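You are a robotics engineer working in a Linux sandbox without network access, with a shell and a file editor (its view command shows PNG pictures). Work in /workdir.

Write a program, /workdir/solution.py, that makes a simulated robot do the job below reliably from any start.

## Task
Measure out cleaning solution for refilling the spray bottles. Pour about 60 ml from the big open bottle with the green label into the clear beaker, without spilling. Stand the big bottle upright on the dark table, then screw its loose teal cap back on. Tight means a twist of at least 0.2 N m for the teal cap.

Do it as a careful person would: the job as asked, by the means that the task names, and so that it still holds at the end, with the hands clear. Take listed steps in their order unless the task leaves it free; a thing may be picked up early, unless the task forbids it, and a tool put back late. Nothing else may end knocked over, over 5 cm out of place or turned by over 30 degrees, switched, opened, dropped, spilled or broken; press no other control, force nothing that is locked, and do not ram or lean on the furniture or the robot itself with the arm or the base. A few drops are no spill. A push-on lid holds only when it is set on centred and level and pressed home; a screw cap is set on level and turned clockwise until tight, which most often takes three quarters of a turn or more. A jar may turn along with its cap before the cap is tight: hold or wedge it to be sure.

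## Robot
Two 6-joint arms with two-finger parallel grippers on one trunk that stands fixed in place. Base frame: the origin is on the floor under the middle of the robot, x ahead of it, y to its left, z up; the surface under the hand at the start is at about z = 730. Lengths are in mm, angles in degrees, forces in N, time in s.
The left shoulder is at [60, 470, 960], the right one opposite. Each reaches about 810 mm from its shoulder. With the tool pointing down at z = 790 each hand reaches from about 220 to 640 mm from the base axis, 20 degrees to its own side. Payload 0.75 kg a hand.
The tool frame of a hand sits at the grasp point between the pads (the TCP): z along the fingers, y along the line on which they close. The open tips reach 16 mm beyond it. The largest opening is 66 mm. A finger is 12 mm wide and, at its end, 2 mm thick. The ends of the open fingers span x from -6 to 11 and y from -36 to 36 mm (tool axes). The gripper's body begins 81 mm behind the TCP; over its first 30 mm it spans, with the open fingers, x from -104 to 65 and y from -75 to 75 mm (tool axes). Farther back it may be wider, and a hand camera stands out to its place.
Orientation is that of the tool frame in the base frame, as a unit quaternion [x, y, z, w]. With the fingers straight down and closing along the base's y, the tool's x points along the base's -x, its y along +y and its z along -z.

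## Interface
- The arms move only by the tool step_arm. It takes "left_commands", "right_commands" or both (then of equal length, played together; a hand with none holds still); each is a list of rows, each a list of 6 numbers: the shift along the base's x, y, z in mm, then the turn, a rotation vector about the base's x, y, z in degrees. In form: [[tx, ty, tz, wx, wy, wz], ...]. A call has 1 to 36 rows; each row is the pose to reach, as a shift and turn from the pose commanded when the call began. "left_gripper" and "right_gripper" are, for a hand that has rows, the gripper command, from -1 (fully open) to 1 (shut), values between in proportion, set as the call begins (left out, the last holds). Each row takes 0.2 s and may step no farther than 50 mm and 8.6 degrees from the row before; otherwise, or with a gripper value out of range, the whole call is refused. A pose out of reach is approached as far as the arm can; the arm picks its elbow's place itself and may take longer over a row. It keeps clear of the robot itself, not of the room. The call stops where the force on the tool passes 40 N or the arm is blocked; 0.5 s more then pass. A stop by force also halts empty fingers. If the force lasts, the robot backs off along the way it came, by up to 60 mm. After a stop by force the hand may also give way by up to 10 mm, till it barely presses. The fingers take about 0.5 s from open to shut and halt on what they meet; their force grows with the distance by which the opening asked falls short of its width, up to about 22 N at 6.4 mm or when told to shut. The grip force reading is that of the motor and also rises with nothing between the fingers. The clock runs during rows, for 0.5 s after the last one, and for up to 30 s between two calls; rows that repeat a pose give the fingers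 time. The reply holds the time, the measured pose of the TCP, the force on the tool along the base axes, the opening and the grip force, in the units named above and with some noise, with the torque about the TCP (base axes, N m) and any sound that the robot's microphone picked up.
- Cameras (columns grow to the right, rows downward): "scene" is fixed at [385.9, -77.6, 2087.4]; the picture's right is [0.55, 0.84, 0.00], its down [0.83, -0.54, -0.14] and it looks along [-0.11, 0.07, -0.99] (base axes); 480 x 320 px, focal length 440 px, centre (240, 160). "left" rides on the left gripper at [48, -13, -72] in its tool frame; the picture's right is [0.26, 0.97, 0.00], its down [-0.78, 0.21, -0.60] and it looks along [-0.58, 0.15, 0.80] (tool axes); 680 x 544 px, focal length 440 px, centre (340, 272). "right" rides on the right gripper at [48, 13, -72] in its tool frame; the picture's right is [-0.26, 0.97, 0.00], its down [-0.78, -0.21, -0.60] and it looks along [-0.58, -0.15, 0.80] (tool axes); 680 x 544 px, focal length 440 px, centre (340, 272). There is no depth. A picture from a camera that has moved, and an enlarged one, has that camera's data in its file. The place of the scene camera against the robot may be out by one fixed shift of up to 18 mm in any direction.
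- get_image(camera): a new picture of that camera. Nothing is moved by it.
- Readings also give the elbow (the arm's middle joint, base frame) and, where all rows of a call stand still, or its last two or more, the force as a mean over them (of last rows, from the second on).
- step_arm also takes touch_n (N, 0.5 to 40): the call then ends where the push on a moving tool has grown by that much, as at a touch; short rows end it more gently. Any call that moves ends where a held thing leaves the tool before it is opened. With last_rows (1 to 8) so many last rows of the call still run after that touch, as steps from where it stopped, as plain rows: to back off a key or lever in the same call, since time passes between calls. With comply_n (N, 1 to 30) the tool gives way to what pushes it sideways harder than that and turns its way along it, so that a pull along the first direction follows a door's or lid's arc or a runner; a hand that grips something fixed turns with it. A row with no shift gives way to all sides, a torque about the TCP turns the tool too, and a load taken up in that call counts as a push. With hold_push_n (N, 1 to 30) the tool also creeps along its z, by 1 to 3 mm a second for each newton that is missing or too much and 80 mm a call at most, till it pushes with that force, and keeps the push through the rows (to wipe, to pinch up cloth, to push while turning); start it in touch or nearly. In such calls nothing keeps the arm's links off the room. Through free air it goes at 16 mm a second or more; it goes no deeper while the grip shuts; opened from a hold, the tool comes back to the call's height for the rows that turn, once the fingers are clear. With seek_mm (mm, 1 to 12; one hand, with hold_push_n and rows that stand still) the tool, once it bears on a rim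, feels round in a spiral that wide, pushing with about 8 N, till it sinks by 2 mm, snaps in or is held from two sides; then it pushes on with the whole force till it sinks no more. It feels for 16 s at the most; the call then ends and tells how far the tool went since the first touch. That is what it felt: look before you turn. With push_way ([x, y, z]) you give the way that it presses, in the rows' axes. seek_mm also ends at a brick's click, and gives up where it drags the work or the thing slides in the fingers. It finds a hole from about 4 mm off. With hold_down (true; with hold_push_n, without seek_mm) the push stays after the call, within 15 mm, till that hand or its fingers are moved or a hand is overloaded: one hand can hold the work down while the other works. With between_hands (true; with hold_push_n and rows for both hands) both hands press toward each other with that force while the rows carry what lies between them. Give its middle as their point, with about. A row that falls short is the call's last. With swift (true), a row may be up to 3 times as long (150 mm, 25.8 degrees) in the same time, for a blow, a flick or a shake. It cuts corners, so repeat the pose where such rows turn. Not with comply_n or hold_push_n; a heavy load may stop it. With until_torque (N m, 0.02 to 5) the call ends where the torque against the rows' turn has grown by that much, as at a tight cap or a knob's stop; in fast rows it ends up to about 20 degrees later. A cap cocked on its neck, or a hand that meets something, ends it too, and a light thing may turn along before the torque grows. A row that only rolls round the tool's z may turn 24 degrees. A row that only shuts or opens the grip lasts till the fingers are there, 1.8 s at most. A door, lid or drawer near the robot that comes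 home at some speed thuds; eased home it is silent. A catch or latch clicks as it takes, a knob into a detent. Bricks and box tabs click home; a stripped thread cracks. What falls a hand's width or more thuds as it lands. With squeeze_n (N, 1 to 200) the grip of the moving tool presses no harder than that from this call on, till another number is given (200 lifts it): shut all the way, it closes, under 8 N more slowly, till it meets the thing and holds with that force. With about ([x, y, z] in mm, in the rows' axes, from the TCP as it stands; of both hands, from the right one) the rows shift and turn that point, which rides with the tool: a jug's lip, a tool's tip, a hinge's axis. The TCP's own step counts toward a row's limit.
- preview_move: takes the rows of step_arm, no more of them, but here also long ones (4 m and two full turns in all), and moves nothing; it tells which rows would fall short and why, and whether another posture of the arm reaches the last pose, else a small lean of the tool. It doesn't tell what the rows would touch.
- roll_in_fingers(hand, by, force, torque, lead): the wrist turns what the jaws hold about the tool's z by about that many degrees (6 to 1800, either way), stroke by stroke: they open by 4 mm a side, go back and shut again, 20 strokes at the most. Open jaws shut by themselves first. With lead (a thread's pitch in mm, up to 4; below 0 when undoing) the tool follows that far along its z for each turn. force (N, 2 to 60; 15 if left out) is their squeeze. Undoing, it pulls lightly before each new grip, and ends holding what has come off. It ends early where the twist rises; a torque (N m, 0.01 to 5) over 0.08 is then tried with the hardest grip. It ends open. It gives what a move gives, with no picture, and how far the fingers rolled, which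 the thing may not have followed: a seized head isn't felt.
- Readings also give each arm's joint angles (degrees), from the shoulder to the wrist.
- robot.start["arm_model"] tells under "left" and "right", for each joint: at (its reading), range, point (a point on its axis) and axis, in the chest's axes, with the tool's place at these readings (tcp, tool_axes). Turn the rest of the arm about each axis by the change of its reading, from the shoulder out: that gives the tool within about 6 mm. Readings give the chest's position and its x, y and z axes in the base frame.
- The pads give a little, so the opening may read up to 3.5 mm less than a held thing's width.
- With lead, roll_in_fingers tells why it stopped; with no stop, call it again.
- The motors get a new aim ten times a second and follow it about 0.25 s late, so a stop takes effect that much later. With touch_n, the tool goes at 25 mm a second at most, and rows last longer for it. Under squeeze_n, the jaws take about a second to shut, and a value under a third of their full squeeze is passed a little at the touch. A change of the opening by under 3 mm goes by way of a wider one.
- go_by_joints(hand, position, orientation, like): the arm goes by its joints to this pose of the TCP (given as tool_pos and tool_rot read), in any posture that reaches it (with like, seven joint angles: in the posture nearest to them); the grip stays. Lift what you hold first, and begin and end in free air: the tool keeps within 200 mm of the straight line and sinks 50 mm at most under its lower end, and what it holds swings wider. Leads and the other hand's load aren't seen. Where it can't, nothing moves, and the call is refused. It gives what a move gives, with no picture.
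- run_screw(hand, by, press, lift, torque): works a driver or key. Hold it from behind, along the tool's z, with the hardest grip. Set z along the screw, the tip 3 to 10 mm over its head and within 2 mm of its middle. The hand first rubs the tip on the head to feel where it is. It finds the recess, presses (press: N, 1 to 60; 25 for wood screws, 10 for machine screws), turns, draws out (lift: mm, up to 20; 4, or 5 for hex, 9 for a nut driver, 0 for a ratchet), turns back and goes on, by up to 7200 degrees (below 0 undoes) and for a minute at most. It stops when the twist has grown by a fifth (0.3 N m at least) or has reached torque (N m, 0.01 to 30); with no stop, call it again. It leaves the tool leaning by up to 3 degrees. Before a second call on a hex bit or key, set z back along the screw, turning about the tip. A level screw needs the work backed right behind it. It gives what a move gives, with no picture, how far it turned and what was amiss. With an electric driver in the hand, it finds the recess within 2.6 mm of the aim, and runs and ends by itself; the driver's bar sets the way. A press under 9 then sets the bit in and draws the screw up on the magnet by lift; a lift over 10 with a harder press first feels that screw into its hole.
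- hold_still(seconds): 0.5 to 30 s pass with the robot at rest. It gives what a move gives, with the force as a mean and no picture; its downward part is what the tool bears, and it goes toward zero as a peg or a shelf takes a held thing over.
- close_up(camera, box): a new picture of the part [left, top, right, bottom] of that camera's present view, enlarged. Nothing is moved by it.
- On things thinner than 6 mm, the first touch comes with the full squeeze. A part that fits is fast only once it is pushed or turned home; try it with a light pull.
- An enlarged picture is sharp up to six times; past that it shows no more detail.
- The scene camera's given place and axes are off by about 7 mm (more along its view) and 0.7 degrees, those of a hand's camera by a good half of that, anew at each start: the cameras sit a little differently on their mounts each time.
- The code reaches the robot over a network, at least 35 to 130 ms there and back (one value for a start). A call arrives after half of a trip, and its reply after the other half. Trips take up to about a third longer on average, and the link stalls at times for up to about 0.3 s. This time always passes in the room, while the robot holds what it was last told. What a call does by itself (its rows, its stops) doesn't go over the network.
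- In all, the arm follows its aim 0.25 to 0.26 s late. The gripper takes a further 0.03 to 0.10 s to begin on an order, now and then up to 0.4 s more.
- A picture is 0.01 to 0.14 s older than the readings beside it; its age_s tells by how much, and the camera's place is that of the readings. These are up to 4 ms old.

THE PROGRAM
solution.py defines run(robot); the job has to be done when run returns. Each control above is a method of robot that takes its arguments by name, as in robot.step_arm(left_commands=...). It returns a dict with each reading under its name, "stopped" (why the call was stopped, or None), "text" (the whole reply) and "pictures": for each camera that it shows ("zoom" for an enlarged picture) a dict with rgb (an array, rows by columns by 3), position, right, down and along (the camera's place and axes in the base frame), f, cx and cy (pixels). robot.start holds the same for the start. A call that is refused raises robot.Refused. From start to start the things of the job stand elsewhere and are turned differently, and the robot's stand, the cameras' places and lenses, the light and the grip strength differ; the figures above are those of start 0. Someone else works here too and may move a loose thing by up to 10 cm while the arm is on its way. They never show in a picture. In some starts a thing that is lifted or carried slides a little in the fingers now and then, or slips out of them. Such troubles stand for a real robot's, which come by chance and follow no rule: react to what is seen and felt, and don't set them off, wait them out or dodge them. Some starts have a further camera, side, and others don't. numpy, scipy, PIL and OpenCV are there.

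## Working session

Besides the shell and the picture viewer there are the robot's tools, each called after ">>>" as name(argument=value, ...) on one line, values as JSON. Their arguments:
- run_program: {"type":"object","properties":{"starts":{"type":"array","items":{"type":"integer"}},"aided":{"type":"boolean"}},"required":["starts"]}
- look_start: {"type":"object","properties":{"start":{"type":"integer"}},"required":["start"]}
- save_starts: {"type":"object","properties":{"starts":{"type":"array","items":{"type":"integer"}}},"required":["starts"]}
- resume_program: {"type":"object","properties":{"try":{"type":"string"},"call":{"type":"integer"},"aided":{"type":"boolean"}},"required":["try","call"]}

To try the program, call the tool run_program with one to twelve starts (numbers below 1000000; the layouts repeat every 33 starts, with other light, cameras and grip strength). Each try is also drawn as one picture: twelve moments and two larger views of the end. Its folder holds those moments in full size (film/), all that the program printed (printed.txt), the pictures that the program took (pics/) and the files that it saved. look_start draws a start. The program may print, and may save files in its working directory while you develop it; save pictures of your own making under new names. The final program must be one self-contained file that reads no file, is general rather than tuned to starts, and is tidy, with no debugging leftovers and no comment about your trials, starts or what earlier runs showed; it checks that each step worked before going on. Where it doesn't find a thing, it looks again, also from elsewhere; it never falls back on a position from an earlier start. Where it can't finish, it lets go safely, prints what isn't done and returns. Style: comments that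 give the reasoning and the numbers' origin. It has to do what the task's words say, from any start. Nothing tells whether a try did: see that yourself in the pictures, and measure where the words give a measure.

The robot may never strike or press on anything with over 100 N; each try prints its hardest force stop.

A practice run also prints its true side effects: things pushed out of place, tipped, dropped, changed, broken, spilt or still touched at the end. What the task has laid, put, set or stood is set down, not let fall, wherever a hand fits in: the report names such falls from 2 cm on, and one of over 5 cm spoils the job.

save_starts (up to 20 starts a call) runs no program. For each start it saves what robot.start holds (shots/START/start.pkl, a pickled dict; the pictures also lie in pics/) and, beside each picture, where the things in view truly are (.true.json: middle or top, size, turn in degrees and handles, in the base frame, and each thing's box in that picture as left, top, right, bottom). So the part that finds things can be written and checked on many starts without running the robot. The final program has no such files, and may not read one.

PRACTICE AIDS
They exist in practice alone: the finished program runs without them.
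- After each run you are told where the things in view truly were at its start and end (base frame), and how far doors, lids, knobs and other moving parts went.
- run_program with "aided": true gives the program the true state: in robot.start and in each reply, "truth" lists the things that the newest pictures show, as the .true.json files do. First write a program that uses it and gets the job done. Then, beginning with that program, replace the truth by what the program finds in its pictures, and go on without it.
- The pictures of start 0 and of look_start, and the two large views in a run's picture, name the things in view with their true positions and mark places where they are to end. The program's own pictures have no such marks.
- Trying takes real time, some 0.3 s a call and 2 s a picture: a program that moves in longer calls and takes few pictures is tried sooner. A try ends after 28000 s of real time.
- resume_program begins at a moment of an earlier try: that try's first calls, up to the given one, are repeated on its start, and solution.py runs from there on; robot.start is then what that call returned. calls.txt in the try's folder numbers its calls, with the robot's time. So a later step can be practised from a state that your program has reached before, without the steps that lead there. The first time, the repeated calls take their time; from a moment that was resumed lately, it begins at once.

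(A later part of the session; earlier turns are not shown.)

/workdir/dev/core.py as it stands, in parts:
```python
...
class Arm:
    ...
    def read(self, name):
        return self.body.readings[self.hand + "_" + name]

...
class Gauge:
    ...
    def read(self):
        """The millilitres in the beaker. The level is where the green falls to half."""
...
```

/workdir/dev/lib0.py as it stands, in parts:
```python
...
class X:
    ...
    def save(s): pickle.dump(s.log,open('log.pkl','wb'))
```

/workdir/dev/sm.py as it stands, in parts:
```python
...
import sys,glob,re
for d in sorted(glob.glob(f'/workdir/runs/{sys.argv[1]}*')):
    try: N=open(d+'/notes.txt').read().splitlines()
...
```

>>> run_program(starts=[510,511,512,513,514,515,516,517,518,519,520,521])

```text
start 510: the program ran to its end; ended at 481 s after 398 calls; force stops 0; side effects: none; picture: runs/050_start510/film.png
truly, at the start (base frame, mm): solution bottle middle [412.0, 37.0, 808.0], turned -17.0 degrees; lab beaker middle [301.0, 321.0, 777.0], turned 95.0 degrees; dark table top [430.0, 489.0, 730.0], turned -135.0 degrees; white spray button middle [521.0, -52.0, 839.0], slid to -0.0 (shut 0.0, open 5.0); white spray head middle [521.0, -52.0, 807.0], turned 115.0 degrees; flip lid of the solution bottle middle [332.0, -21.0, 750.0], turned to -0.0 degrees (shut 0.0, open 150.0); pink spray button middle [589.0, -21.0, 837.0], slid to -0.0 (shut 0.0, open 5.0); white-topped spray bottle middle [521.0, -52.0, 777.0], turned 115.0 degrees; pink spray head middle [589.0, -21.0, 805.0], turned -95.0 degrees; dip tube of the white head middle [518.0, -49.0, 756.0], turned to -0.1 degrees (shut -32.0, open 32.0); purple spray button middle [624.0, 25.0, 837.0],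 slid to -0.0 (shut 0.0, open 5.0); purple spray head middle [624.0, 25.0, 805.0], turned 15.0 degrees; pink-topped spray bottle middle [589.0, -21.0, 776.0], turned -95.0 degrees; dip tube of the pink head middle [590.0, -17.0, 756.0], turned to -0.1 degrees (shut -32.0, open 32.0); purple-topped spray bottle middle [624.0, 25.0, 776.0], turned 15.0 degrees; dip tube of the purple head middle [622.0, 22.0, 756.0], turned to -0.1 degrees (shut -32.0, open 32.0)
truly, at the end (base frame, mm): solution bottle middle [358.0, 146.0, 808.0], turned -79.0 degrees; lab beaker middle [301.0, 321.0, 777.0], turned 95.0 degrees; dark table top [430.0, 489.0, 730.0], turned -135.0 degrees; blue spray button middle [85.0, 651.0, 837.0], slid to -0.0 (shut 0.0, open 5.0); flip lid of the solution bottle middle [358.0, 146.0, 893.0], turned to -0.0 degrees (shut 0.0, open 150.0); blue spray head middle [85.0, 651.0, 805.0], turned 45.0 degrees; teal cap middle [358.0, 146.0, 883.0], turned -65.0 degrees; folded duster middle [363.0, 696.0, 741.0]; blue-topped spray bottle middle [85.0, 651.0, 776.0], turned 45.0 degrees
truly, parts that move: white spray button slides from 0 (shut) to 5 (open) mm: -0 at the start, -0 to -0 on the way, -0 at the end; flip lid of the solution bottle turns from 0 (shut) to 150 (open) degrees: -0 at the start, -0 to -0 on the way, -0 at the end; pink spray button slides from 0 (shut) to 5 (open) mm: -0 at the start, -0 to -0 on the way, -0 at the end; dip tube of the white head turns from -32 (shut) to 32 (open) degrees: -0.1 at the start, -0.1 to -0.1 on the way, -0.1 at the end; purple spray button slides from 0 (shut) to 5 (open) mm: -0 at the start, -0 to -0 on the way, -0 at the end; dip tube of the pink head turns from -32 (shut) to 32 (open)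 degrees: -0.1 at the start, -0.1 to -0.1 on the way, -0.1 at the end; dip tube of the purple head turns from -32 (shut) to 32 (open) degrees: -0.1 at the start, -0.1 to -0.1 on the way, -0.1 at the end; blue spray button slides from 0 (shut) to 5 (open) mm: -0 at the start, -0 to -0 on the way, -0 at the end
Done: 57 ml are in the beaker, and the bottle stands capped.

start 511: the program ran to its end; ended at 408 s after 364 calls; force stops 0; side effects: none; picture: runs/050_start511/film.png
truly, at the start (base frame, mm): solution bottle middle [403.0, -159.0, 808.0], turned -113.0 degrees; lab beaker middle [447.0, 21.0, 777.0], turned -29.0 degrees; dark table top [600.0, 92.0, 730.0], turned -180.0 degrees; white spray button middle [462.0, -409.0, 839.0], slid to -0.0 (shut 0.0, open 5.0); white spray head middle [462.0, -409.0, 807.0], turned 70.0 degrees; pink spray button middle [533.0, -435.0, 837.0], slid to -0.0 (shut 0.0, open 5.0); pink spray head middle [533.0, -435.0, 805.0], turned -140.0 degrees; purple spray button middle [589.0, -426.0, 837.0], slid to -0.0 (shut 0.0, open 5.0); white-topped spray bottle middle [462.0, -409.0, 777.0], turned 70.0 degrees; purple spray head middle [589.0, -426.0, 805.0], turned -30.0 degrees; dip tube of the white head middle [461.0, -405.0, 756.0], turned to -0.1 degrees (shut -32.0, open 32.0); flip lid of the solution bottle middle [350.0, -254.0, 750.0], turned to -0.0 degrees (shut 0.0, open 150.0); pink-topped spray bottle middle [533.0, -435.0, 776.0], turned -140.0 degrees; dip tube of the pink head middle [536.0, -433.0, 756.0], turned to -0.1 degrees (shut -32.0, open 32.0); purple-topped spray bottle middle [589.0, -426.0, 776.0], turned -30.0 degrees; dip tube of the purple head middle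 [585.0, -427.0, 756.0], turned to -0.1 degrees (shut -32.0, open 32.0)
truly, at the end (base frame, mm): solution bottle middle [323.0, -71.0, 808.0], turned -88.0 degrees; lab beaker middle [447.0, 21.0, 777.0], turned -29.0 degrees; dark table top [600.0, 92.0, 730.0], turned -180.0 degrees; blue spray button middle [470.0, 450.0, 837.0], slid to -0.0 (shut 0.0, open 5.0); white spray button middle [462.0, -409.0, 839.0], slid to -0.0 (shut 0.0, open 5.0); blue spray head middle [470.0, 450.0, 805.0], turned 0.0 degrees; white spray head middle [462.0, -409.0, 807.0], turned 70.0 degrees; pink spray button middle [533.0, -435.0, 837.0], slid to -0.0 (shut 0.0, open 5.0); pink spray head middle [533.0, -435.0, 805.0], turned -140.0 degrees; blue-topped spray bottle middle [470.0, 450.0, 776.0], turned 0.0 degrees; white-topped spray bottle middle [462.0, -409.0, 777.0], turned 70.0 degrees; green spray button middle [580.0, 470.0, 839.0], slid to -0.0 (shut 0.0, open 5.0); dip tube of the white head middle [461.0, -405.0, 756.0], turned to -0.1 degrees (shut -32.0, open 32.0); green spray head middle [580.0, 470.0, 807.0], turned -120.0 degrees; purple spray button middle [589.0, -426.0, 837.0], slid to -0.0 (shut 0.0, open 5.0); purple spray head middle [589.0, -426.0, 805.0], turned -30.0 degrees
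truly, parts that move: white spray button slides from 0 (shut) to 5 (open) mm: -0 at the start, -0 to -0 on the way, -0 at the end; pink spray button slides from 0 (shut) to 5 (open) mm: -0 at the start, -0 to -0 on the way, -0 at the end; purple spray button slides from 0 (shut) to 5 (open) mm: -0 at the start, -0 to -0 on the way, -0 at the end; dip tube of the white head turns from -32 (shut) to 32 (open) degrees: -0.1 at the start, -0.1 to -0.1 on the way, -0.1 at the end; flip lid of the solution bottle turns from 0 (shut) to 150 (open) degrees: -0 at the start, -0 to -0 on the way, -0 at the end; dip tube of the pink head turns from -32 (shut) to 32 (open) degrees: -0.1 at the start, -0.1 to -0.1 on the way, -0.1 at the end; dip tube of the purple head turns from -32 (shut) to 32 (open) degrees: -0.1 at the start, -0.1 to -0.1 on the way, -0.1 at the end; blue spray button slides from 0 (shut) to 5 (open) mm: -0 at the start, -0 to -0 on the way, -0 at the end
Done: 59 ml are in the beaker, and the bottle stands capped.

start 512: the program ran to its end; ended at 395 s after 346 calls; force stops 0; side effects: none; picture: runs/050_start512/film.png
truly, at the start (base frame, mm): solution bottle middle [469.0, -26.0, 808.0], turned 107.0 degrees; lab beaker middle [578.0, 117.0, 777.0], turned 62.0 degrees; dark table top [650.0, 92.0, 730.0], turned -180.0 degrees; flip lid of the solution bottle middle [366.0, -200.0, 750.0], turned to -0.0 degrees (shut 0.0, open 150.0); teal cap middle [366.0, -200.0, 740.0], turned -180.0 degrees; white spray button middle [479.0, -355.0, 839.0], slid to -0.0 (shut 0.0, open 5.0); white spray head middle [479.0, -355.0, 807.0], turned 70.0 degrees; white-topped spray bottle middle [479.0, -355.0, 777.0], turned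 70.0 degrees; dip tube of the white head middle [478.0, -351.0, 756.0], turned to -0.1 degrees (shut -32.0, open 32.0); pink spray button middle [549.0, -381.0, 837.0], slid to -0.0 (shut 0.0, open 5.0); pink spray head middle [549.0, -381.0, 805.0], turned -140.0 degrees; purple spray button middle [606.0, -373.0, 837.0], slid to -0.0 (shut 0.0, open 5.0); pink-topped spray bottle middle [549.0, -381.0, 776.0], turned -140.0 degrees; purple spray head middle [606.0, -373.0, 805.0], turned -30.0 degrees; dip tube of the pink head middle [552.0, -379.0, 756.0], turned to -0.1 degrees (shut -32.0, open 32.0); purple-topped spray bottle middle [606.0, -373.0, 776.0], turned -30.0 degrees
truly, at the end (base frame, mm): solution bottle middle [278.0, -47.0, 808.0], turned 69.0 degrees; lab beaker middle [578.0, 117.0, 777.0], turned 62.0 degrees; dark table top [650.0, 92.0, 730.0], turned -180.0 degrees; white spray button middle [479.0, -355.0, 839.0], slid to -0.0 (shut 0.0, open 5.0); blue spray button middle [520.0, 450.0, 837.0], slid to -0.0 (shut 0.0, open 5.0); white spray head middle [479.0, -355.0, 807.0], turned 70.0 degrees; blue spray head middle [520.0, 450.0, 805.0], turned 0.0 degrees; pink spray button middle [549.0, -381.0, 837.0], slid to -0.0 (shut 0.0, open 5.0); pink spray head middle [549.0, -381.0, 805.0], turned -140.0 degrees; white-topped spray bottle middle [479.0, -355.0, 777.0], turned 70.0 degrees; blue-topped spray bottle middle [520.0, 450.0, 776.0], turned 0.0 degrees; dip tube of the white head middle [478.0, -351.0, 756.0], turned to -0.1 degrees (shut -32.0, open 32.0); purple spray button middle [606.0, -373.0, 837.0], slid to -0.0 (shut 0.0, open 5.0); green spray button middle [630.0, 470.0, 839.0], slid to -0.0 (shut 0.0, open 5.0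); pink-topped spray bottle middle [549.0, -381.0, 776.0], turned -140.0 degrees; purple spray head middle [606.0, -373.0, 805.0], turned -30.0 degrees
truly, parts that move: flip lid of the solution bottle turns from 0 (shut) to 150 (open) degrees: -0 at the start, -0 to -0 on the way, -0 at the end; white spray button slides from 0 (shut) to 5 (open) mm: -0 at the start, -0 to -0 on the way, -0 at the end; dip tube of the white head turns from -32 (shut) to 32 (open) degrees: -0.1 at the start, -0.1 to -0.1 on the way, -0.1 at the end; pink spray button slides from 0 (shut) to 5 (open) mm: -0 at the start, -0 to -0 on the way, -0 at the end; purple spray button slides from 0 (shut) to 5 (open) mm: -0 at the start, -0 to -0 on the way, -0 at the end; dip tube of the pink head turns from -32 (shut) to 32 (open) degrees: -0.1 at the start, -0.1 to -0.1 on the way, -0.1 at the end; blue spray button slides from 0 (shut) to 5 (open) mm: -0 at the start, -0 to -0 on the way, -0 at the end; green spray button slides from 0 (shut) to 5 (open) mm: -0 at the start, -0 to -0 on the way, -0 at the end
Done: 56 ml are in the beaker, and the bottle stands capped.

start 513: the program ran to its end; ended at 456 s after 411 calls; force stops 0; side effects: none; picture: runs/050_start513/film.png
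truly, at the start (base frame, mm): solution bottle middle [571.0, -141.0, 808.0], turned -95.0 degrees; lab beaker middle [582.0, 3.0, 777.0], turned 63.0 degrees; dark table top [650.0, 92.0, 730.0], turned 180.0 degrees; flip lid of the solution bottle middle [400.0, -263.0, 750.0], turned to -0.0 degrees (shut 0.0, open 150.0); white spray button middle [512.0, -418.0, 839.0], slid to -0.0 (shut 0.0, open 5.0); teal cap middle [400.0, -263.0, 740.0], turned 180.0 degrees; white spray head middle [512.0, -418.0, 807.0], turned 70.0 degrees; white-topped spray bottle middle [512.0, -418.0, 777.0], turned 70.0 degrees; pink spray button middle [583.0, -445.0, 837.0], slid to -0.0 (shut 0.0, open 5.0); dip tube of the white head middle [511.0, -414.0, 756.0], turned to -0.1 degrees (shut -32.0, open 32.0); pink spray head middle [583.0, -445.0, 805.0], turned -140.0 degrees; purple spray button middle [639.0, -436.0, 837.0], slid to -0.0 (shut 0.0, open 5.0); blue spray head middle [520.0, 450.0, 805.0], turned 0.0 degrees; purple spray head middle [639.0, -436.0, 805.0], turned -30.0 degrees
truly, at the end (base frame, mm): solution bottle middle [334.0, -74.0, 808.0], turned -61.0 degrees; lab beaker middle [582.0, 3.0, 777.0], turned 63.0 degrees; dark table top [650.0, 92.0, 730.0], turned 180.0 degrees; white spray button middle [512.0, -418.0, 839.0], slid to -0.0 (shut 0.0, open 5.0); white spray head middle [512.0, -418.0, 807.0], turned 70.0 degrees; pink spray button middle [583.0, -445.0, 837.0], slid to -0.0 (shut 0.0, open 5.0); white-topped spray bottle middle [512.0, -418.0, 777.0], turned 70.0 degrees; pink spray head middle [583.0, -445.0, 805.0], turned -140.0 degrees; dip tube of the white head middle [511.0, -414.0, 756.0], turned to -0.1 degrees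 (shut -32.0, open 32.0); purple spray button middle [639.0, -436.0, 837.0], slid to -0.0 (shut 0.0, open 5.0); pink-topped spray bottle middle [583.0, -445.0, 776.0], turned -140.0 degrees; purple spray head middle [639.0, -436.0, 805.0], turned -30.0 degrees
truly, parts that move: flip lid of the solution bottle turns from 0 (shut) to 150 (open) degrees: -0 at the start, -0 to -0 on the way, -0 at the end; white spray button slides from 0 (shut) to 5 (open) mm: -0 at the start, -0 to -0 on the way, -0 at the end; pink spray button slides from 0 (shut) to 5 (open) mm: -0 at the start, -0 to -0 on the way, -0 at the end; dip tube of the white head turns from -32 (shut) to 32 (open) degrees: -0.1 at the start, -0.1 to -0.1 on the way, -0.1 at the end; purple spray button slides from 0 (shut) to 5 (open) mm: -0 at the start, -0 to -0 on the way, -0 at the end; blue spray button slides from 0 (shut) to 5 (open) mm: -0 at the start, -0 to -0 on the way, -0 at the end; green spray button slides from 0 (shut) to 5 (open) mm: -0 at the start, -0 to -0 on the way, -0 at the end; dip tube of the green head turns from -32 (shut) to 32 (open) degrees: -0.1 at the start, -0.1 to -0.1 on the way, -0.1 at the end
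Attempt 1: the bottle has slid by 16 mm in the fingers
Done: 62 ml are in the beaker, and the bottle stands capped.

start 514: the program ran to its end; ended at 379 s after 357 calls; force stops 0; side effects: none; picture: runs/050_start514/film.png
truly, at the start (base frame, mm): solution bottle middle [409.0, -52.0, 808.0], turned 8.0 degrees; lab beaker middle [585.0, -48.0, 777.0], turned -93.0 degrees; dark table top [700.0, 92.0, 730.0], turned -180.0 degrees; white spray button middle [532.0, -355.0, 839.0], slid to -0.0 (shut 0.0, open 5.0); white spray head middle [532.0, -355.0, 807.0], turned 70.0 degrees; flip lid of the solution bottle middle [419.0, -200.0, 750.0], turned to -0.0 degrees (shut 0.0, open 150.0); teal cap middle [419.0, -200.0, 740.0], turned -180.0 degrees; pink spray button middle [602.0, -381.0, 837.0], slid to -0.0 (shut 0.0, open 5.0); white-topped spray bottle middle [532.0, -355.0, 777.0], turned 70.0 degrees; dip tube of the white head middle [531.0, -351.0, 756.0], turned to -0.1 degrees (shut -32.0, open 32.0); pink spray head middle [602.0, -381.0, 805.0], turned -140.0 degrees; purple spray button middle [659.0, -373.0, 837.0], slid to -0.0 (shut 0.0, open 5.0); pink-topped spray bottle middle [602.0, -381.0, 776.0], turned -140.0 degrees; purple spray head middle [659.0, -373.0, 805.0], turned -30.0 degrees; dip tube of the pink head middle [605.0, -379.0, 756.0], turned to -0.1 degrees (shut -32.0, open 32.0)
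truly, at the end (base frame, mm): solution bottle middle [309.0, -76.0, 808.0], turned 34.0 degrees; lab beaker middle [585.0, -48.0, 777.0], turned -93.0 degrees; dark table top [700.0, 92.0, 730.0], turned -180.0 degrees; white spray button middle [532.0, -355.0, 839.0], slid to -0.0 (shut 0.0, open 5.0); white spray head middle [532.0, -355.0, 807.0], turned 70.0 degrees; blue spray head middle [570.0, 450.0, 805.0], turned 0.0 degrees; pink spray button middle [602.0, -381.0, 837.0], slid to -0.0 (shut 0.0, open 5.0); pink spray head middle [602.0, -381.0, 805.0], turned -140.0 degrees; white-topped spray bottle middle [532.0, -355.0, 777.0], turned 70.0 degrees; blue-topped spray bottle middle [570.0, 450.0, 776.0], turned 0.0 degrees; dip tube of the white head middle [531.0, -351.0, 756.0], turned to -0.1 degrees (shut -32.0, open 32.0); flip lid of the solution bottle middle [309.0, -76.0, 893.0], turned to -0.0 degrees (shut 0.0, open 150.0)
truly, parts that move: white spray button slides from 0 (shut) to 5 (open) mm: -0 at the start, -0 to -0 on the way, -0 at the end; flip lid of the solution bottle turns from 0 (shut) to 150 (open) degrees: -0 at the start, -0 to -0 on the way, -0 at the end; pink spray button slides from 0 (shut) to 5 (open) mm: -0 at the start, -0 to -0 on the way, -0 at the end; dip tube of the white head turns from -32 (shut) to 32 (open) degrees: -0.1 at the start, -0.1 to -0.1 on the way, -0.1 at the end; purple spray button slides from 0 (shut) to 5 (open) mm: -0 at the start, -0 to -0 on the way, -0 at the end; dip tube of the pink head turns from -32 (shut) to 32 (open) degrees: -0.1 at the start, -0.1 to -0.1 on the way, -0.1 at the end; blue spray button slides from 0 (shut) to 5 (open) mm: -0 at the start, -0 to -0 on the way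, -0 at the end; dip tube of the green head turns from -32 (shut) to 32 (open) degrees: -0.1 at the start, -0.1 to -0.1 on the way, -0.1 at the end
Done: 58 ml are in the beaker, and the bottle stands capped.

start 515: the program ran to its end; ended at 406 s after 353 calls; force stops 0; side effects: none; picture: runs/050_start515/film.png
truly, at the start (base frame, mm): solution bottle middle [575.0, -174.0, 808.0], turned -95.0 degrees; lab beaker middle [449.0, 28.0, 777.0], turned 43.0 degrees; dark table top [650.0, 92.0, 730.0], turned 180.0 degrees; flip lid of the solution bottle middle [400.0, -266.0, 750.0], turned to -0.0 degrees (shut 0.0, open 150.0); teal cap middle [400.0, -266.0, 740.0], turned 180.0 degrees; white spray button middle [512.0, -421.0, 839.0], slid to -0.0 (shut 0.0, open 5.0); white spray head middle [512.0, -421.0, 807.0], turned 70.0 degrees
truly, at the end (base frame, mm): solution bottle middle [329.0, -69.0, 808.0], turned -47.0 degrees; lab beaker middle [449.0, 28.0, 777.0], turned 43.0 degrees; dark table top [650.0, 92.0, 730.0], turned 180.0 degrees; white spray button middle [512.0, -421.0, 839.0], slid to -0.0 (shut 0.0, open 5.0); white spray head middle [512.0, -421.0, 807.0], turned 70.0 degrees; pink spray button middle [583.0, -448.0, 837.0], slid to -0.0 (shut 0.0, open 5.0); white-topped spray bottle middle [512.0, -421.0, 777.0], turned 70.0 degrees; pink spray head middle [583.0, -448.0, 805.0], turned -140.0 degrees; dip tube of the white head middle [511.0, -417.0, 756.0], turned to -0.1 degrees (shut -32.0, open 32.0); purple spray button middle [639.0, -439.0, 837.0], slid to -0.0 (shut 0.0, open 5.0); pink-topped spray bottle middle [583.0, -448.0, 776.0], turned -140.0 degrees; purple spray head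 middle [639.0, -439.0, 805.0], turned -30.0 degrees; flip lid of the solution bottle middle [329.0, -69.0, 893.0], turned to -0.0 degrees (shut 0.0, open 150.0)
truly, parts that move: flip lid of the solution bottle turns from 0 (shut) to 150 (open) degrees: -0 at the start, -0 to -0 on the way, -0 at the end; white spray button slides from 0 (shut) to 5 (open) mm: -0 at the start, -0 to -0 on the way, -0 at the end; green spray button slides from 0 (shut) to 5 (open) mm: -0 at the start, -0 to -0 on the way, -0 at the end; pink spray button slides from 0 (shut) to 5 (open) mm: -0 at the start, -0 to -0 on the way, -0 at the end; dip tube of the white head turns from -32 (shut) to 32 (open) degrees: -0.1 at the start, -0.1 to -0.1 on the way, -0.1 at the end; purple spray button slides from 0 (shut) to 5 (open) mm: -0 at the start, -0 to -0 on the way, -0 at the end; blue spray button slides from 0 (shut) to 5 (open) mm: -0 at the start, -0 to -0 on the way, -0 at the end; dip tube of the green head turns from -32 (shut) to 32 (open) degrees: -0.1 at the start, -0.1 to -0.1 on the way, -0.1 at the end
Done: 60 ml are in the beaker, and the bottle stands capped.

start 516: the program ran to its end; ended at 343 s after 308 calls; force stops 0; side effects: none; picture: runs/050_start516/film.png
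truly, at the start (base frame, mm): solution bottle middle [405.0, -54.0, 808.0], turned -172.0 degrees; lab beaker middle [293.0, 114.0, 777.0], turned -128.0 degrees; dark table top [650.0, 92.0, 730.0], turned 180.0 degrees; white spray button middle [387.0, -355.0, 839.0], slid to -0.0 (shut 0.0, open 5.0); white spray head middle [387.0, -355.0, 807.0], turned 70.0 degrees; pink spray button middle [457.0, -381.0, 837.0], slid to -0.0 (shut 0.0, open 5.0); pink spray head middle [457.0, -381.0, 805.0], turned -140.0 degrees; flip lid of the solution bottle middle [274.0, -200.0, 750.0], turned to -0.0 degrees (shut 0.0, open 150.0); white-topped spray bottle middle [387.0, -355.0, 777.0], turned 70.0 degrees; dip tube of the white head middle [386.0, -351.0, 756.0], turned to -0.1 degrees (shut -32.0, open 32.0); pink-topped spray bottle middle [457.0, -381.0, 776.0], turned -140.0 degrees; dip tube of the pink head middle [460.0, -379.0, 756.0], turned to -0.1 degrees (shut -32.0, open 32.0); purple-topped spray bottle middle [514.0, -373.0, 776.0], turned -30.0 degrees
truly, at the end (base frame, mm): solution bottle middle [354.0, -71.0, 808.0], turned -170.0 degrees; lab beaker middle [293.0, 114.0, 777.0], turned -128.0 degrees; white spray button middle [387.0, -355.0, 839.0], slid to -0.0 (shut 0.0, open 5.0); white spray head middle [387.0, -355.0, 807.0], turned 70.0 degrees; pink spray button middle [457.0, -381.0, 837.0], slid to -0.0 (shut 0.0, open 5.0); pink spray head middle [457.0, -381.0, 805.0], turned -140.0 degrees; purple spray button middle [514.0, -373.0, 837.0], slid to -0.0 (shut 0.0, open 5.0); white-topped spray bottle middle [387.0, -355.0, 777.0], turned 70.0 degrees; purple spray head middle [514.0, -373.0, 805.0], turned -30.0 degrees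; dip tube of the white head middle [386.0, -351.0, 756.0], turned to -0.1 degrees (shut -32.0, open 32.0); pink-topped spray bottle middle [457.0, -381.0, 776.0], turned -140.0 degrees; dip tube of the pink head middle [460.0, -379.0, 756.0], turned to -0.1 degrees (shut -32.0, open 32.0); blue-topped spray bottle middle [520.0, 450.0, 776.0], turned 0.0 degrees; purple-topped spray bottle middle [514.0, -373.0, 776.0], turned -30.0 degrees; dip tube of the purple head middle [510.0, -375.0, 756.0], turned to -0.1 degrees (shut -32.0, open 32.0)
truly, parts that move: white spray button slides from 0 (shut) to 5 (open) mm: -0 at the start, -0 to -0 on the way, -0 at the end; pink spray button slides from 0 (shut) to 5 (open) mm: -0 at the start, -0 to -0 on the way, -0 at the end; flip lid of the solution bottle turns from 0 (shut) to 150 (open) degrees: -0 at the start, -0 to -0 on the way, -0 at the end; dip tube of the white head turns from -32 (shut) to 32 (open) degrees: -0.1 at the start, -0.1 to -0.1 on the way, -0.1 at the end; dip tube of the pink head turns from -32 (shut) to 32 (open) degrees: -0.1 at the start, -0.1 to -0.1 on the way, -0.1 at the end; green spray button slides from 0 (shut) to 5 (open) mm: -0 at the start, -0 to -0 on the way, -0 at the end; blue spray button slides from 0 (shut) to 5 (open) mm: -0 at the start, -0 to -0 on the way, -0 at the end; dip tube of the green head turns from -32 (shut) to 32 (open) degrees: -0.1 at the start, -0.1 to -0.1 on the way, -0.1 at the end
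Done: 62 ml are in the beaker, and the bottle stands capped.

start 517: the program ran to its end; ended at 353 s after 330 calls; force stops 0; side effects: none; picture: runs/050_start517/film.png
truly, at the start (base frame, mm): solution bottle middle [358.0, -26.0, 808.0], turned -93.0 degrees; lab beaker middle [527.0, 71.0, 777.0], turned 7.0 degrees; dark table top [600.0, 92.0, 730.0], turned -180.0 degrees; flip lid of the solution bottle middle [391.0, -200.0, 750.0], turned to -0.0 degrees (shut 0.0, open 150.0); teal cap middle [391.0, -200.0, 740.0], turned -180.0 degrees; white spray button middle [504.0, -355.0, 839.0], slid to -0.0 (shut 0.0, open 5.0); white spray head middle [504.0, -355.0, 807.0], turned 70.0 degrees; white-topped spray bottle middle [504.0, -355.0, 777.0], turned 70.0 degrees; dip tube of the white head middle [503.0, -351.0, 756.0], turned to -0.1 degrees (shut -32.0, open 32.0); pink spray button middle [574.0, -381.0, 837.0], slid to -0.0 (shut 0.0, open 5.0); pink spray head middle [574.0, -381.0, 805.0], turned -140.0 degrees; blue spray button middle [470.0, 450.0, 837.0], slid to -0.0 (shut 0.0, open 5.0); blue spray head middle [470.0, 450.0, 805.0], turned 0.0 degrees; purple spray button middle [630.0, -373.0, 837.0], slid to -0.0 (shut 0.0, open 5.0); pink-topped spray bottle middle [574.0, -381.0, 776.0], turned -140.0 degrees
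truly, at the end (base frame, mm): solution bottle middle [301.0, -50.0, 808.0], turned -104.0 degrees; lab beaker middle [527.0, 71.0, 777.0], turned 7.0 degrees; dark table top [600.0, 92.0, 730.0], turned -180.0 degrees; blue spray button middle [470.0, 450.0, 837.0], slid to -0.0 (shut 0.0, open 5.0); blue spray head middle [470.0, 450.0, 805.0], turned 0.0 degrees; white spray button middle [504.0, -355.0, 839.0], slid to -0.0 (shut 0.0, open 5.0); blue-topped spray bottle middle [470.0, 450.0, 776.0], turned 0.0 degrees; white spray head middle [504.0, -355.0, 807.0], turned 70.0 degrees; green spray button middle [580.0, 470.0, 839.0], slid to -0.0 (shut 0.0, open 5.0); green spray head middle [580.0, 470.0, 807.0], turned -120.0 degrees; pink spray button middle [574.0, -381.0, 837.0], slid to -0.0 (shut 0.0, open 5.0); pink spray head middle [574.0, -381.0, 805.0], turned -140.0 degrees; white-topped spray bottle middle [504.0, -355.0, 777.0], turned 70.0 degrees; dip tube of the white head middle [503.0, -351.0, 756.0], turned to -0.1 degrees (shut -32.0, open 32.0); sponge middle [490.0, 620.0, 746.0]; green-topped spray bottle middle [580.0, 470.0, 777.0], turned -120.0 degrees
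truly, parts that move: flip lid of the solution bottle turns from 0 (shut) to 150 (open) degrees: -0 at the start, -0 to -0 on the way, -0 at the end; white spray button slides from 0 (shut) to 5 (open) mm: -0 at the start, -0 to -0 on the way, -0 at the end; dip tube of the white head turns from -32 (shut) to 32 (open) degrees: -0.1 at the start, -0.1 to -0.1 on the way, -0.1 at the end; pink spray button slides from 0 (shut) to 5 (open) mm: -0 at the start, -0 to -0 on the way, -0 at the end; blue spray button slides from 0 (shut) to 5 (open) mm: -0 at the start, -0 to -0 on the way, -0 at the end; purple spray button slides from 0 (shut) to 5 (open) mm: -0 at the start, -0 to -0 on the way, -0 at the end; green spray button slides from 0 (shut) to 5 (open) mm: -0 at the start, -0 to -0 on the way, -0 at the end; dip tube of the green head turns from -32 (shut) to 32 (open) degrees: -0.1 at the start, -0.1 to -0.1 on the way, -0.1 at the end
Done: 58 ml are in the beaker, and the bottle stands capped.

start 518: the program ran to its end; ended at 374 s after 334 calls; force stops 0; side effects: none; picture: runs/050_start518/film.png
truly, at the start (base frame, mm): solution bottle middle [450.0, -38.0, 808.0], turned 50.0 degrees; lab beaker middle [592.0, 31.0, 777.0], turned -114.0 degrees; dark table top [650.0, 92.0, 730.0], turned -180.0 degrees; flip lid of the solution bottle middle [439.0, -200.0, 750.0], turned to -0.0 degrees (shut 0.0, open 150.0); teal cap middle [439.0, -200.0, 740.0], turned -180.0 degrees; white spray button middle [551.0, -355.0, 839.0], slid to -0.0 (shut 0.0, open 5.0); white spray head middle [551.0, -355.0, 807.0], turned 70.0 degrees; white-topped spray bottle middle [551.0, -355.0, 777.0], turned 70.0 degrees; dip tube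 of the white head middle [550.0, -351.0, 756.0], turned to -0.1 degrees (shut -32.0, open 32.0); pink spray button middle [621.0, -381.0, 837.0], slid to -0.0 (shut 0.0, open 5.0); pink spray head middle [621.0, -381.0, 805.0], turned -140.0 degrees
truly, at the end (base frame, mm): solution bottle middle [331.0, -72.0, 808.0], turned 27.0 degrees; lab beaker middle [592.0, 31.0, 777.0], turned -114.0 degrees; dark table top [650.0, 92.0, 730.0], turned -180.0 degrees; white spray button middle [551.0, -355.0, 839.0], slid to -0.0 (shut 0.0, open 5.0); white spray head middle [551.0, -355.0, 807.0], turned 70.0 degrees; pink spray button middle [621.0, -381.0, 837.0], slid to -0.0 (shut 0.0, open 5.0); white-topped spray bottle middle [551.0, -355.0, 777.0], turned 70.0 degrees; pink spray head middle [621.0, -381.0, 805.0], turned -140.0 degrees; dip tube of the white head middle [550.0, -351.0, 756.0], turned to -0.1 degrees (shut -32.0, open 32.0)
truly, parts that move: flip lid of the solution bottle turns from 0 (shut) to 150 (open) degrees: -0 at the start, -0 to -0 on the way, -0 at the end; white spray button slides from 0 (shut) to 5 (open) mm: -0 at the start, -0 to -0 on the way, -0 at the end; dip tube of the white head turns from -32 (shut) to 32 (open) degrees: -0.1 at the start, -0.1 to -0.1 on the way, -0.1 at the end; pink spray button slides from 0 (shut) to 5 (open) mm: -0 at the start, -0 to -0 on the way, -0 at the end; blue spray button slides from 0 (shut) to 5 (open) mm: -0 at the start, -0 to -0 on the way, -0 at the end; green spray button slides from 0 (shut) to 5 (open) mm: -0 at the start, -0 to -0 on the way, -0 at the end; dip tube of the green head turns from -32 (shut) to 32 (open) degrees: -0.1 at the start, -0.1 to -0.1 on the way,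 -0.1 at the end; purple spray button slides from 0 (shut) to 5 (open) mm: -0 at the start, -0 to -0 on the way, -0 at the end
Done: 57 ml are in the beaker, and the bottle stands capped.

start 519: the program ran to its end; ended at 358 s after 330 calls; force stops 0; side effects: none; picture: runs/050_start519/film.png
truly, at the start (base frame, mm): solution bottle middle [447.0, -220.0, 808.0], turned -177.0 degrees; lab beaker middle [468.0, 8.0, 777.0], turned 70.0 degrees; dark table top [650.0, 92.0, 730.0], turned -180.0 degrees; white spray button middle [512.0, -457.0, 839.0], slid to -0.0 (shut 0.0, open 5.0); flip lid of the solution bottle middle [400.0, -302.0, 750.0], turned to -0.0 degrees (shut 0.0, open 150.0); white spray head middle [512.0, -457.0, 807.0], turned 70.0 degrees; teal cap middle [400.0, -302.0, 740.0], turned -180.0 degrees; pink spray button middle [583.0, -484.0, 837.0], slid to -0.0 (shut 0.0, open 5.0); white-topped spray bottle middle [512.0, -457.0, 777.0], turned 70.0 degrees; dip tube of the white head middle [511.0, -453.0, 756.0], turned to -0.1 degrees (shut -32.0, open 32.0); pink spray head middle [583.0, -484.0, 805.0], turned -140.0 degrees; purple spray button middle [639.0, -475.0, 837.0], slid to -0.0 (shut 0.0, open 5.0); purple spray head middle [639.0, -475.0, 805.0], turned -30.0 degrees; pink-topped spray bottle middle [583.0, -484.0, 776.0], turned -140.0 degrees
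truly, at the end (base frame, mm): solution bottle middle [324.0, -72.0, 808.0], turned -111.0 degrees; lab beaker middle [468.0, 8.0, 777.0], turned 70.0 degrees; dark table top [650.0, 92.0, 730.0], turned -180.0 degrees; white spray button middle [512.0, -457.0, 839.0], slid to -0.0 (shut 0.0, open 5.0); white spray head middle [512.0, -457.0, 807.0], turned 70.0 degrees; pink spray button middle [583.0, -484.0, 837.0], slid to -0.0 (shut 0.0, open 5.0); white-topped spray bottle middle [512.0, -457.0, 777.0], turned 70.0 degrees; pink spray head middle [583.0, -484.0, 805.0], turned -140.0 degrees; dip tube of the white head middle [511.0, -453.0, 756.0], turned to -0.1 degrees (shut -32.0, open 32.0); purple spray button middle [639.0, -475.0, 837.0], slid to -0.0 (shut 0.0, open 5.0); pink-topped spray bottle middle [583.0, -484.0, 776.0], turned -140.0 degrees; purple spray head middle [639.0, -475.0, 805.0], turned -30.0 degrees; flip lid of the solution bottle middle [324.0, -72.0, 893.0], turned to -0.0 degrees (shut 0.0, open 150.0)
truly, parts that move: white spray button slides from 0 (shut) to 5 (open) mm: -0 at the start, -0 to -0 on the way, -0 at the end; flip lid of the solution bottle turns from 0 (shut) to 150 (open) degrees: -0 at the start, -0 to -0 on the way, -0 at the end; pink spray button slides from 0 (shut) to 5 (open) mm: -0 at the start, -0 to -0 on the way, -0 at the end; dip tube of the white head turns from -32 (shut) to 32 (open) degrees: -0.1 at the start, -0.1 to -0.1 on the way, -0.1 at the end; purple spray button slides from 0 (shut) to 5 (open) mm: -0 at the start, -0 to -0 on the way, -0 at the end; green spray button slides from 0 (shut) to 5 (open) mm: -0 at the start, -0 to -0 on the way, -0 at the end; dip tube of the green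 head turns from -32 (shut) to 32 (open) degrees: -0.1 at the start, -0.1 to -0.1 on the way, -0.1 at the end; blue spray button slides from 0 (shut) to 5 (open) mm: -0 at the start, -0 to -0 on the way, -0 at the end
Done: 66 ml are in the beaker, and the bottle stands capped.

start 520: the program ran to its end; ended at 431 s after 380 calls; force stops 0; side effects: none; picture: runs/050_start520/film.png
truly, at the start (base frame, mm): solution bottle middle [509.0, 19.0, 808.0], turned -78.0 degrees; lab beaker middle [634.0, 112.0, 777.0], turned 113.0 degrees; dark table top [650.0, 92.0, 730.0], turned 180.0 degrees; blue spray head middle [520.0, 450.0, 805.0], turned 0.0 degrees; blue-topped spray bottle middle [520.0, 450.0, 776.0], turned 0.0 degrees; flip lid of the solution bottle middle [515.0, -200.0, 750.0], turned to -0.0 degrees (shut 0.0, open 150.0); teal cap middle [515.0, -200.0, 740.0], turned 180.0 degrees
truly, at the end (base frame, mm): solution bottle middle [327.0, -74.0, 808.0], turned -114.0 degrees; lab beaker middle [634.0, 112.0, 777.0], turned 113.0 degrees; dark table top [650.0, 92.0, 730.0], turned 180.0 degrees; blue spray head middle [520.0, 450.0, 805.0], turned 0.0 degrees; blue-topped spray bottle middle [520.0, 450.0, 776.0], turned 0.0 degrees; white spray button middle [627.0, -355.0, 839.0], slid to -0.0 (shut 0.0, open 5.0); flip lid of the solution bottle middle [327.0, -75.0, 893.0], turned to -0.0 degrees (shut 0.0, open 150.0)
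truly, parts that move: flip lid of the solution bottle turns from 0 (shut) to 150 (open) degrees: -0 at the start, -0 to -0 on the way, -0 at the end; white spray button slides from 0 (shut) to 5 (open) mm: -0 at the start, -0 to -0 on the way, -0 at the end; blue spray button slides from 0 (shut) to 5 (open) mm: -0 at the start, -0 to -0 on the way, -0 at the end; green spray button slides from 0 (shut) to 5 (open) mm: -0 at the start, -0 to -0 on the way, -0 at the end; dip tube of the green head turns from -32 (shut) to 32 (open) degrees: -0.1 at the start, -0.1 to -0.1 on the way, -0.1 at the end; pink spray button slides from 0 (shut) to 5 (open) mm: -0 at the start, -0 to -0 on the way, -0 at the end; purple spray button slides from 0 (shut) to 5 (open) mm: -0 at the start, -0 to -0 on the way, -0 at the end; dip tube of the white head turns from -32 (shut) to 32 (open) degrees: -0.1 at the start, -0.1 to -0.1 on the way, -0.1 at the end
Done: 57 ml are in the beaker, and the bottle stands capped.

start 521: the program ran to its end; ended at 379 s after 324 calls; force stops 0; side effects: none; picture: runs/050_start521/film.png
truly, at the start (base frame, mm): solution bottle middle [395.0, -209.0, 808.0], turned -74.0 degrees; lab beaker middle [393.0, 13.0, 777.0], turned -36.0 degrees; dark table top [650.0, 42.0, 730.0], turned -180.0 degrees; flip lid of the solution bottle middle [400.0, -370.0, 750.0], turned to -0.0 degrees (shut 0.0, open 150.0); teal cap middle [400.0, -370.0, 740.0], turned -180.0 degrees; white-topped spray bottle middle [512.0, -525.0, 777.0], turned 70.0 degrees
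truly, at the end (base frame, mm): solution bottle middle [280.0, -53.0, 808.0], turned -40.0 degrees; lab beaker middle [393.0, 13.0, 777.0], turned -36.0 degrees; dark table top [650.0, 42.0, 730.0], turned -180.0 degrees; white spray button middle [512.0, -525.0, 839.0], slid to -0.0 (shut 0.0, open 5.0); blue spray button middle [520.0, 400.0, 837.0], slid to -0.0 (shut 0.0, open 5.0); white spray head middle [512.0, -525.0, 807.0], turned 70.0 degrees; blue spray head middle [520.0, 400.0, 805.0], turned 0.0 degrees; pink spray button middle [583.0, -552.0, 837.0], slid to -0.0 (shut 0.0, open 5.0); white-topped spray bottle middle [512.0, -525.0, 777.0], turned 70.0 degrees; blue-topped spray bottle middle [520.0, 400.0, 776.0], turned 0.0 degrees; dip tube of the white head middle [511.0, -521.0, 756.0], turned to -0.1 degrees (shut -32.0, open 32.0); pink spray head middle [583.0, -552.0, 805.0], turned -140.0 degrees; sponge middle [540.0, 570.0, 746.0]; purple spray button middle [639.0, -543.0, 837.0], slid to -0.0 (shut 0.0, open 5.0); pink-topped spray bottle middle [583.0, -552.0, 776.0], turned -140.0 degrees
truly, parts that move: flip lid of the solution bottle turns from 0 (shut) to 150 (open) degrees: -0 at the start, -0 to -0 on the way, -0 at the end; blue spray button slides from 0 (shut) to 5 (open) mm: -0 at the start, -0 to -0 on the way, -0 at the end; purple spray button slides from 0 (shut) to 5 (open) mm: -0 at the start, -0 to -0 on the way, -0 at the end; green spray button slides from 0 (shut) to 5 (open) mm: -0 at the start, -0 to -0 on the way, -0 at the end; dip tube of the green head turns from -32 (shut) to 32 (open) degrees: -0.1 at the start, -0.1 to -0.1 on the way, -0.1 at the end; dip tube of the purple head turns from -32 (shut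) to 32 (open) degrees: -0.1 at the start, -0.1 to -0.1 on the way, -0.1 at the end; white spray button slides from 0 (shut) to 5 (open) mm: -0 at the start, -0 to -0 on the way, -0 at the end; dip tube of the white head turns from -32 (shut) to 32 (open) degrees: -0.1 at the start, -0.1 to -0.1 on the way, -0.1 at the end
Done: 57 ml are in the beaker, and the bottle stands capped.
```

```bash
cd /workdir; ls runs/050_start519/pics | wc -l; ls runs/050_start519/pics | tr '\n' ' ' | cut -c1-1500; echo; ls runs/050_start519/film; tail -22 runs/050_start519/calls.txt | cut -c1-260; cat runs/050_start519/pics/$(ls runs/050_start519/pics | grep json | tail -1) | cut -c1-600
```

```text
268
000_left.json 000_left.png 000_right.json 000_right.png 000_scene.json 000_scene.png 003_zoom.json 003_zoom.png 004_zoom.json 004_zoom.png 005_zoom.json 005_zoom.png 006_zoom.json 006_zoom.png 007_zoom.json 007_zoom.png 008_zoom.json 008_zoom.png 009_zoom.json 009_zoom.png 010_zoom.json 010_zoom.png 011_zoom.json 011_zoom.png 015_left.json 015_left.png 018_left.json 018_left.png 022_left.json 022_left.png 025_left.json 025_left.png 029_left.json 029_left.png 032_left.json 032_left.png 036_left.json 036_left.png 039_left.json 039_left.png 043_left.json 043_left.png 047_right.json 047_right.png 051_right.json 051_right.png 054_right.json 054_right.png 058_right.json 058_right.png 061_right.json 061_right.png 065_right.json 065_right.png 068_right.json 068_right.png 072_right.json 072_right.png 075_right.json 075_right.png 078_zoom.json 078_zoom.png 080_zoom.json 080_zoom.png 081_zoom.json 081_zoom.png 082_zoom.json 082_zoom.png 085_zoom.json 085_zoom.png 086_zoom.json 086_zoom.png 087_zoom.json 087_zoom.png 089_right.json 089_right.png 090_zoom.json 090_zoom.png 091_zoom.json 091_zoom.png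 093_right.json 093_right.png 094_zoom.json 094_zoom.png 095_zoom.json 095_zoom.png 098_right.json 098_right.png 102_right.json 102_right.png 103_zoom.json 103_zoom.png 104_zoom.json 104_zoom.png 107_right.json 107_right.png 109_right.json 109_right.png 110_zoom.json 110_zoom.png 111_zoom.json 111_zoom.png 113_right.json 113_right.png 115_right.json 115_right.png 117_right.json 117_right.png 12

00_0s.png
01_17s.png
02_34s.png
03_52s.png
04_111s.png
05_131s.png
06_155s.png
07_184s.png
08_218s.png
09_262s.png
10_307s.png
11_358s.png
309 327.6 s step_arm
310 328.8 s step_arm
311 329.7 s step_arm
312 330.7 s step_arm
313 331.6 s step_arm
314 332.6 s step_arm
315 333.5 s step_arm
316 334.5 s step_arm
317 335.4 s step_arm
318 336.4 s step_arm
319 338.0 s step_arm
320 339.9 s step_arm
321 344.5 s step_arm
322 346.7 s go_by_joints
323 347.6 s step_arm
324 349.0 s step_arm
325 351.9 s step_arm
326 353.1 s step_arm
327 354.7 s step_arm
328 358.1 s go_by_joints
329 358.2 s close_up
330 358.2 s close_up
{"position": [439.4, -142.8, 1677.0], "right": [0.4697, 0.8828, 0.0], "down": [0.876, -0.4661, -0.1243], "along": [-0.1098, 0.0584, -0.9922], "f": 2637.6, "cx": 252.0, "cy": 271.0, "age_s": 0.024}
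```

```bash
cd /workdir; cat > dev/ver.py <<'EOF'
# verification sheets from the pictures of final-build runs: level (last gauge close-up), cap, surroundings of the beaker
import sys,glob,json,re,os; sys.path.insert(0,'dev')
import numpy as np,cv2
from PIL import Image
lev,cap,end=[],[],[]
def tag(im,t):
    im=np.ascontiguousarray(im); cv2.putText(im,t,(4,18),0,0.6,(255,255,0),2); return im
for d in sorted(glob.glob(f'runs/{sys.argv[1]}*')):
    s=d.split('start')[-1]; Z=[(f,json.load(open(f))) for f in sorted(glob.glob(d+'/pics/*_zoom.json'))]
    load=lambda f: np.array(Image.open(f.replace('.json','.png')).convert('RGB'))
    side=[f for f,j in Z if j['position'][2]<1100 and j['along'][2]>-0.6]
    ml=re.findall(r'(\d+) ml',open(d+'/printed.txt').read())
    im=load(side[-1]); h,w=im.shape[:2]
    lev.append(tag(cv2.resize(im[int(h*.42):int(h*.98),int(w*.22):int(w*.78)],(380,304),interpolation=cv2.INTER_AREA),s+' '+ml[-1]+' ml'))
    cap.append(tag(cv2.resize(load(Z[-2][0]),(240,160),interpolation=cv2.INTER_AREA),s))
    f=np.array(Image.open(sorted(glob.glob(d+'/film/*'))[-1]).convert('RGB')); end.append(tag(cv2.resize(f,(480,320)),s))
def sheet(ims,c,out):
    while len(ims)%c: ims.append(0*ims[0])
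    Image.fromarray(np.vstack([np.hstack(ims[i:i+c]) for i in range(0,len(ims),c)])).save(out)
sheet(lev,4,'/tmp/lev.png'); sheet(cap,4,'/tmp/cap.png'); sheet(end,3,'/tmp/end.png')
EOF
python3 dev/ver.py 050
```

```text
(no output)
```

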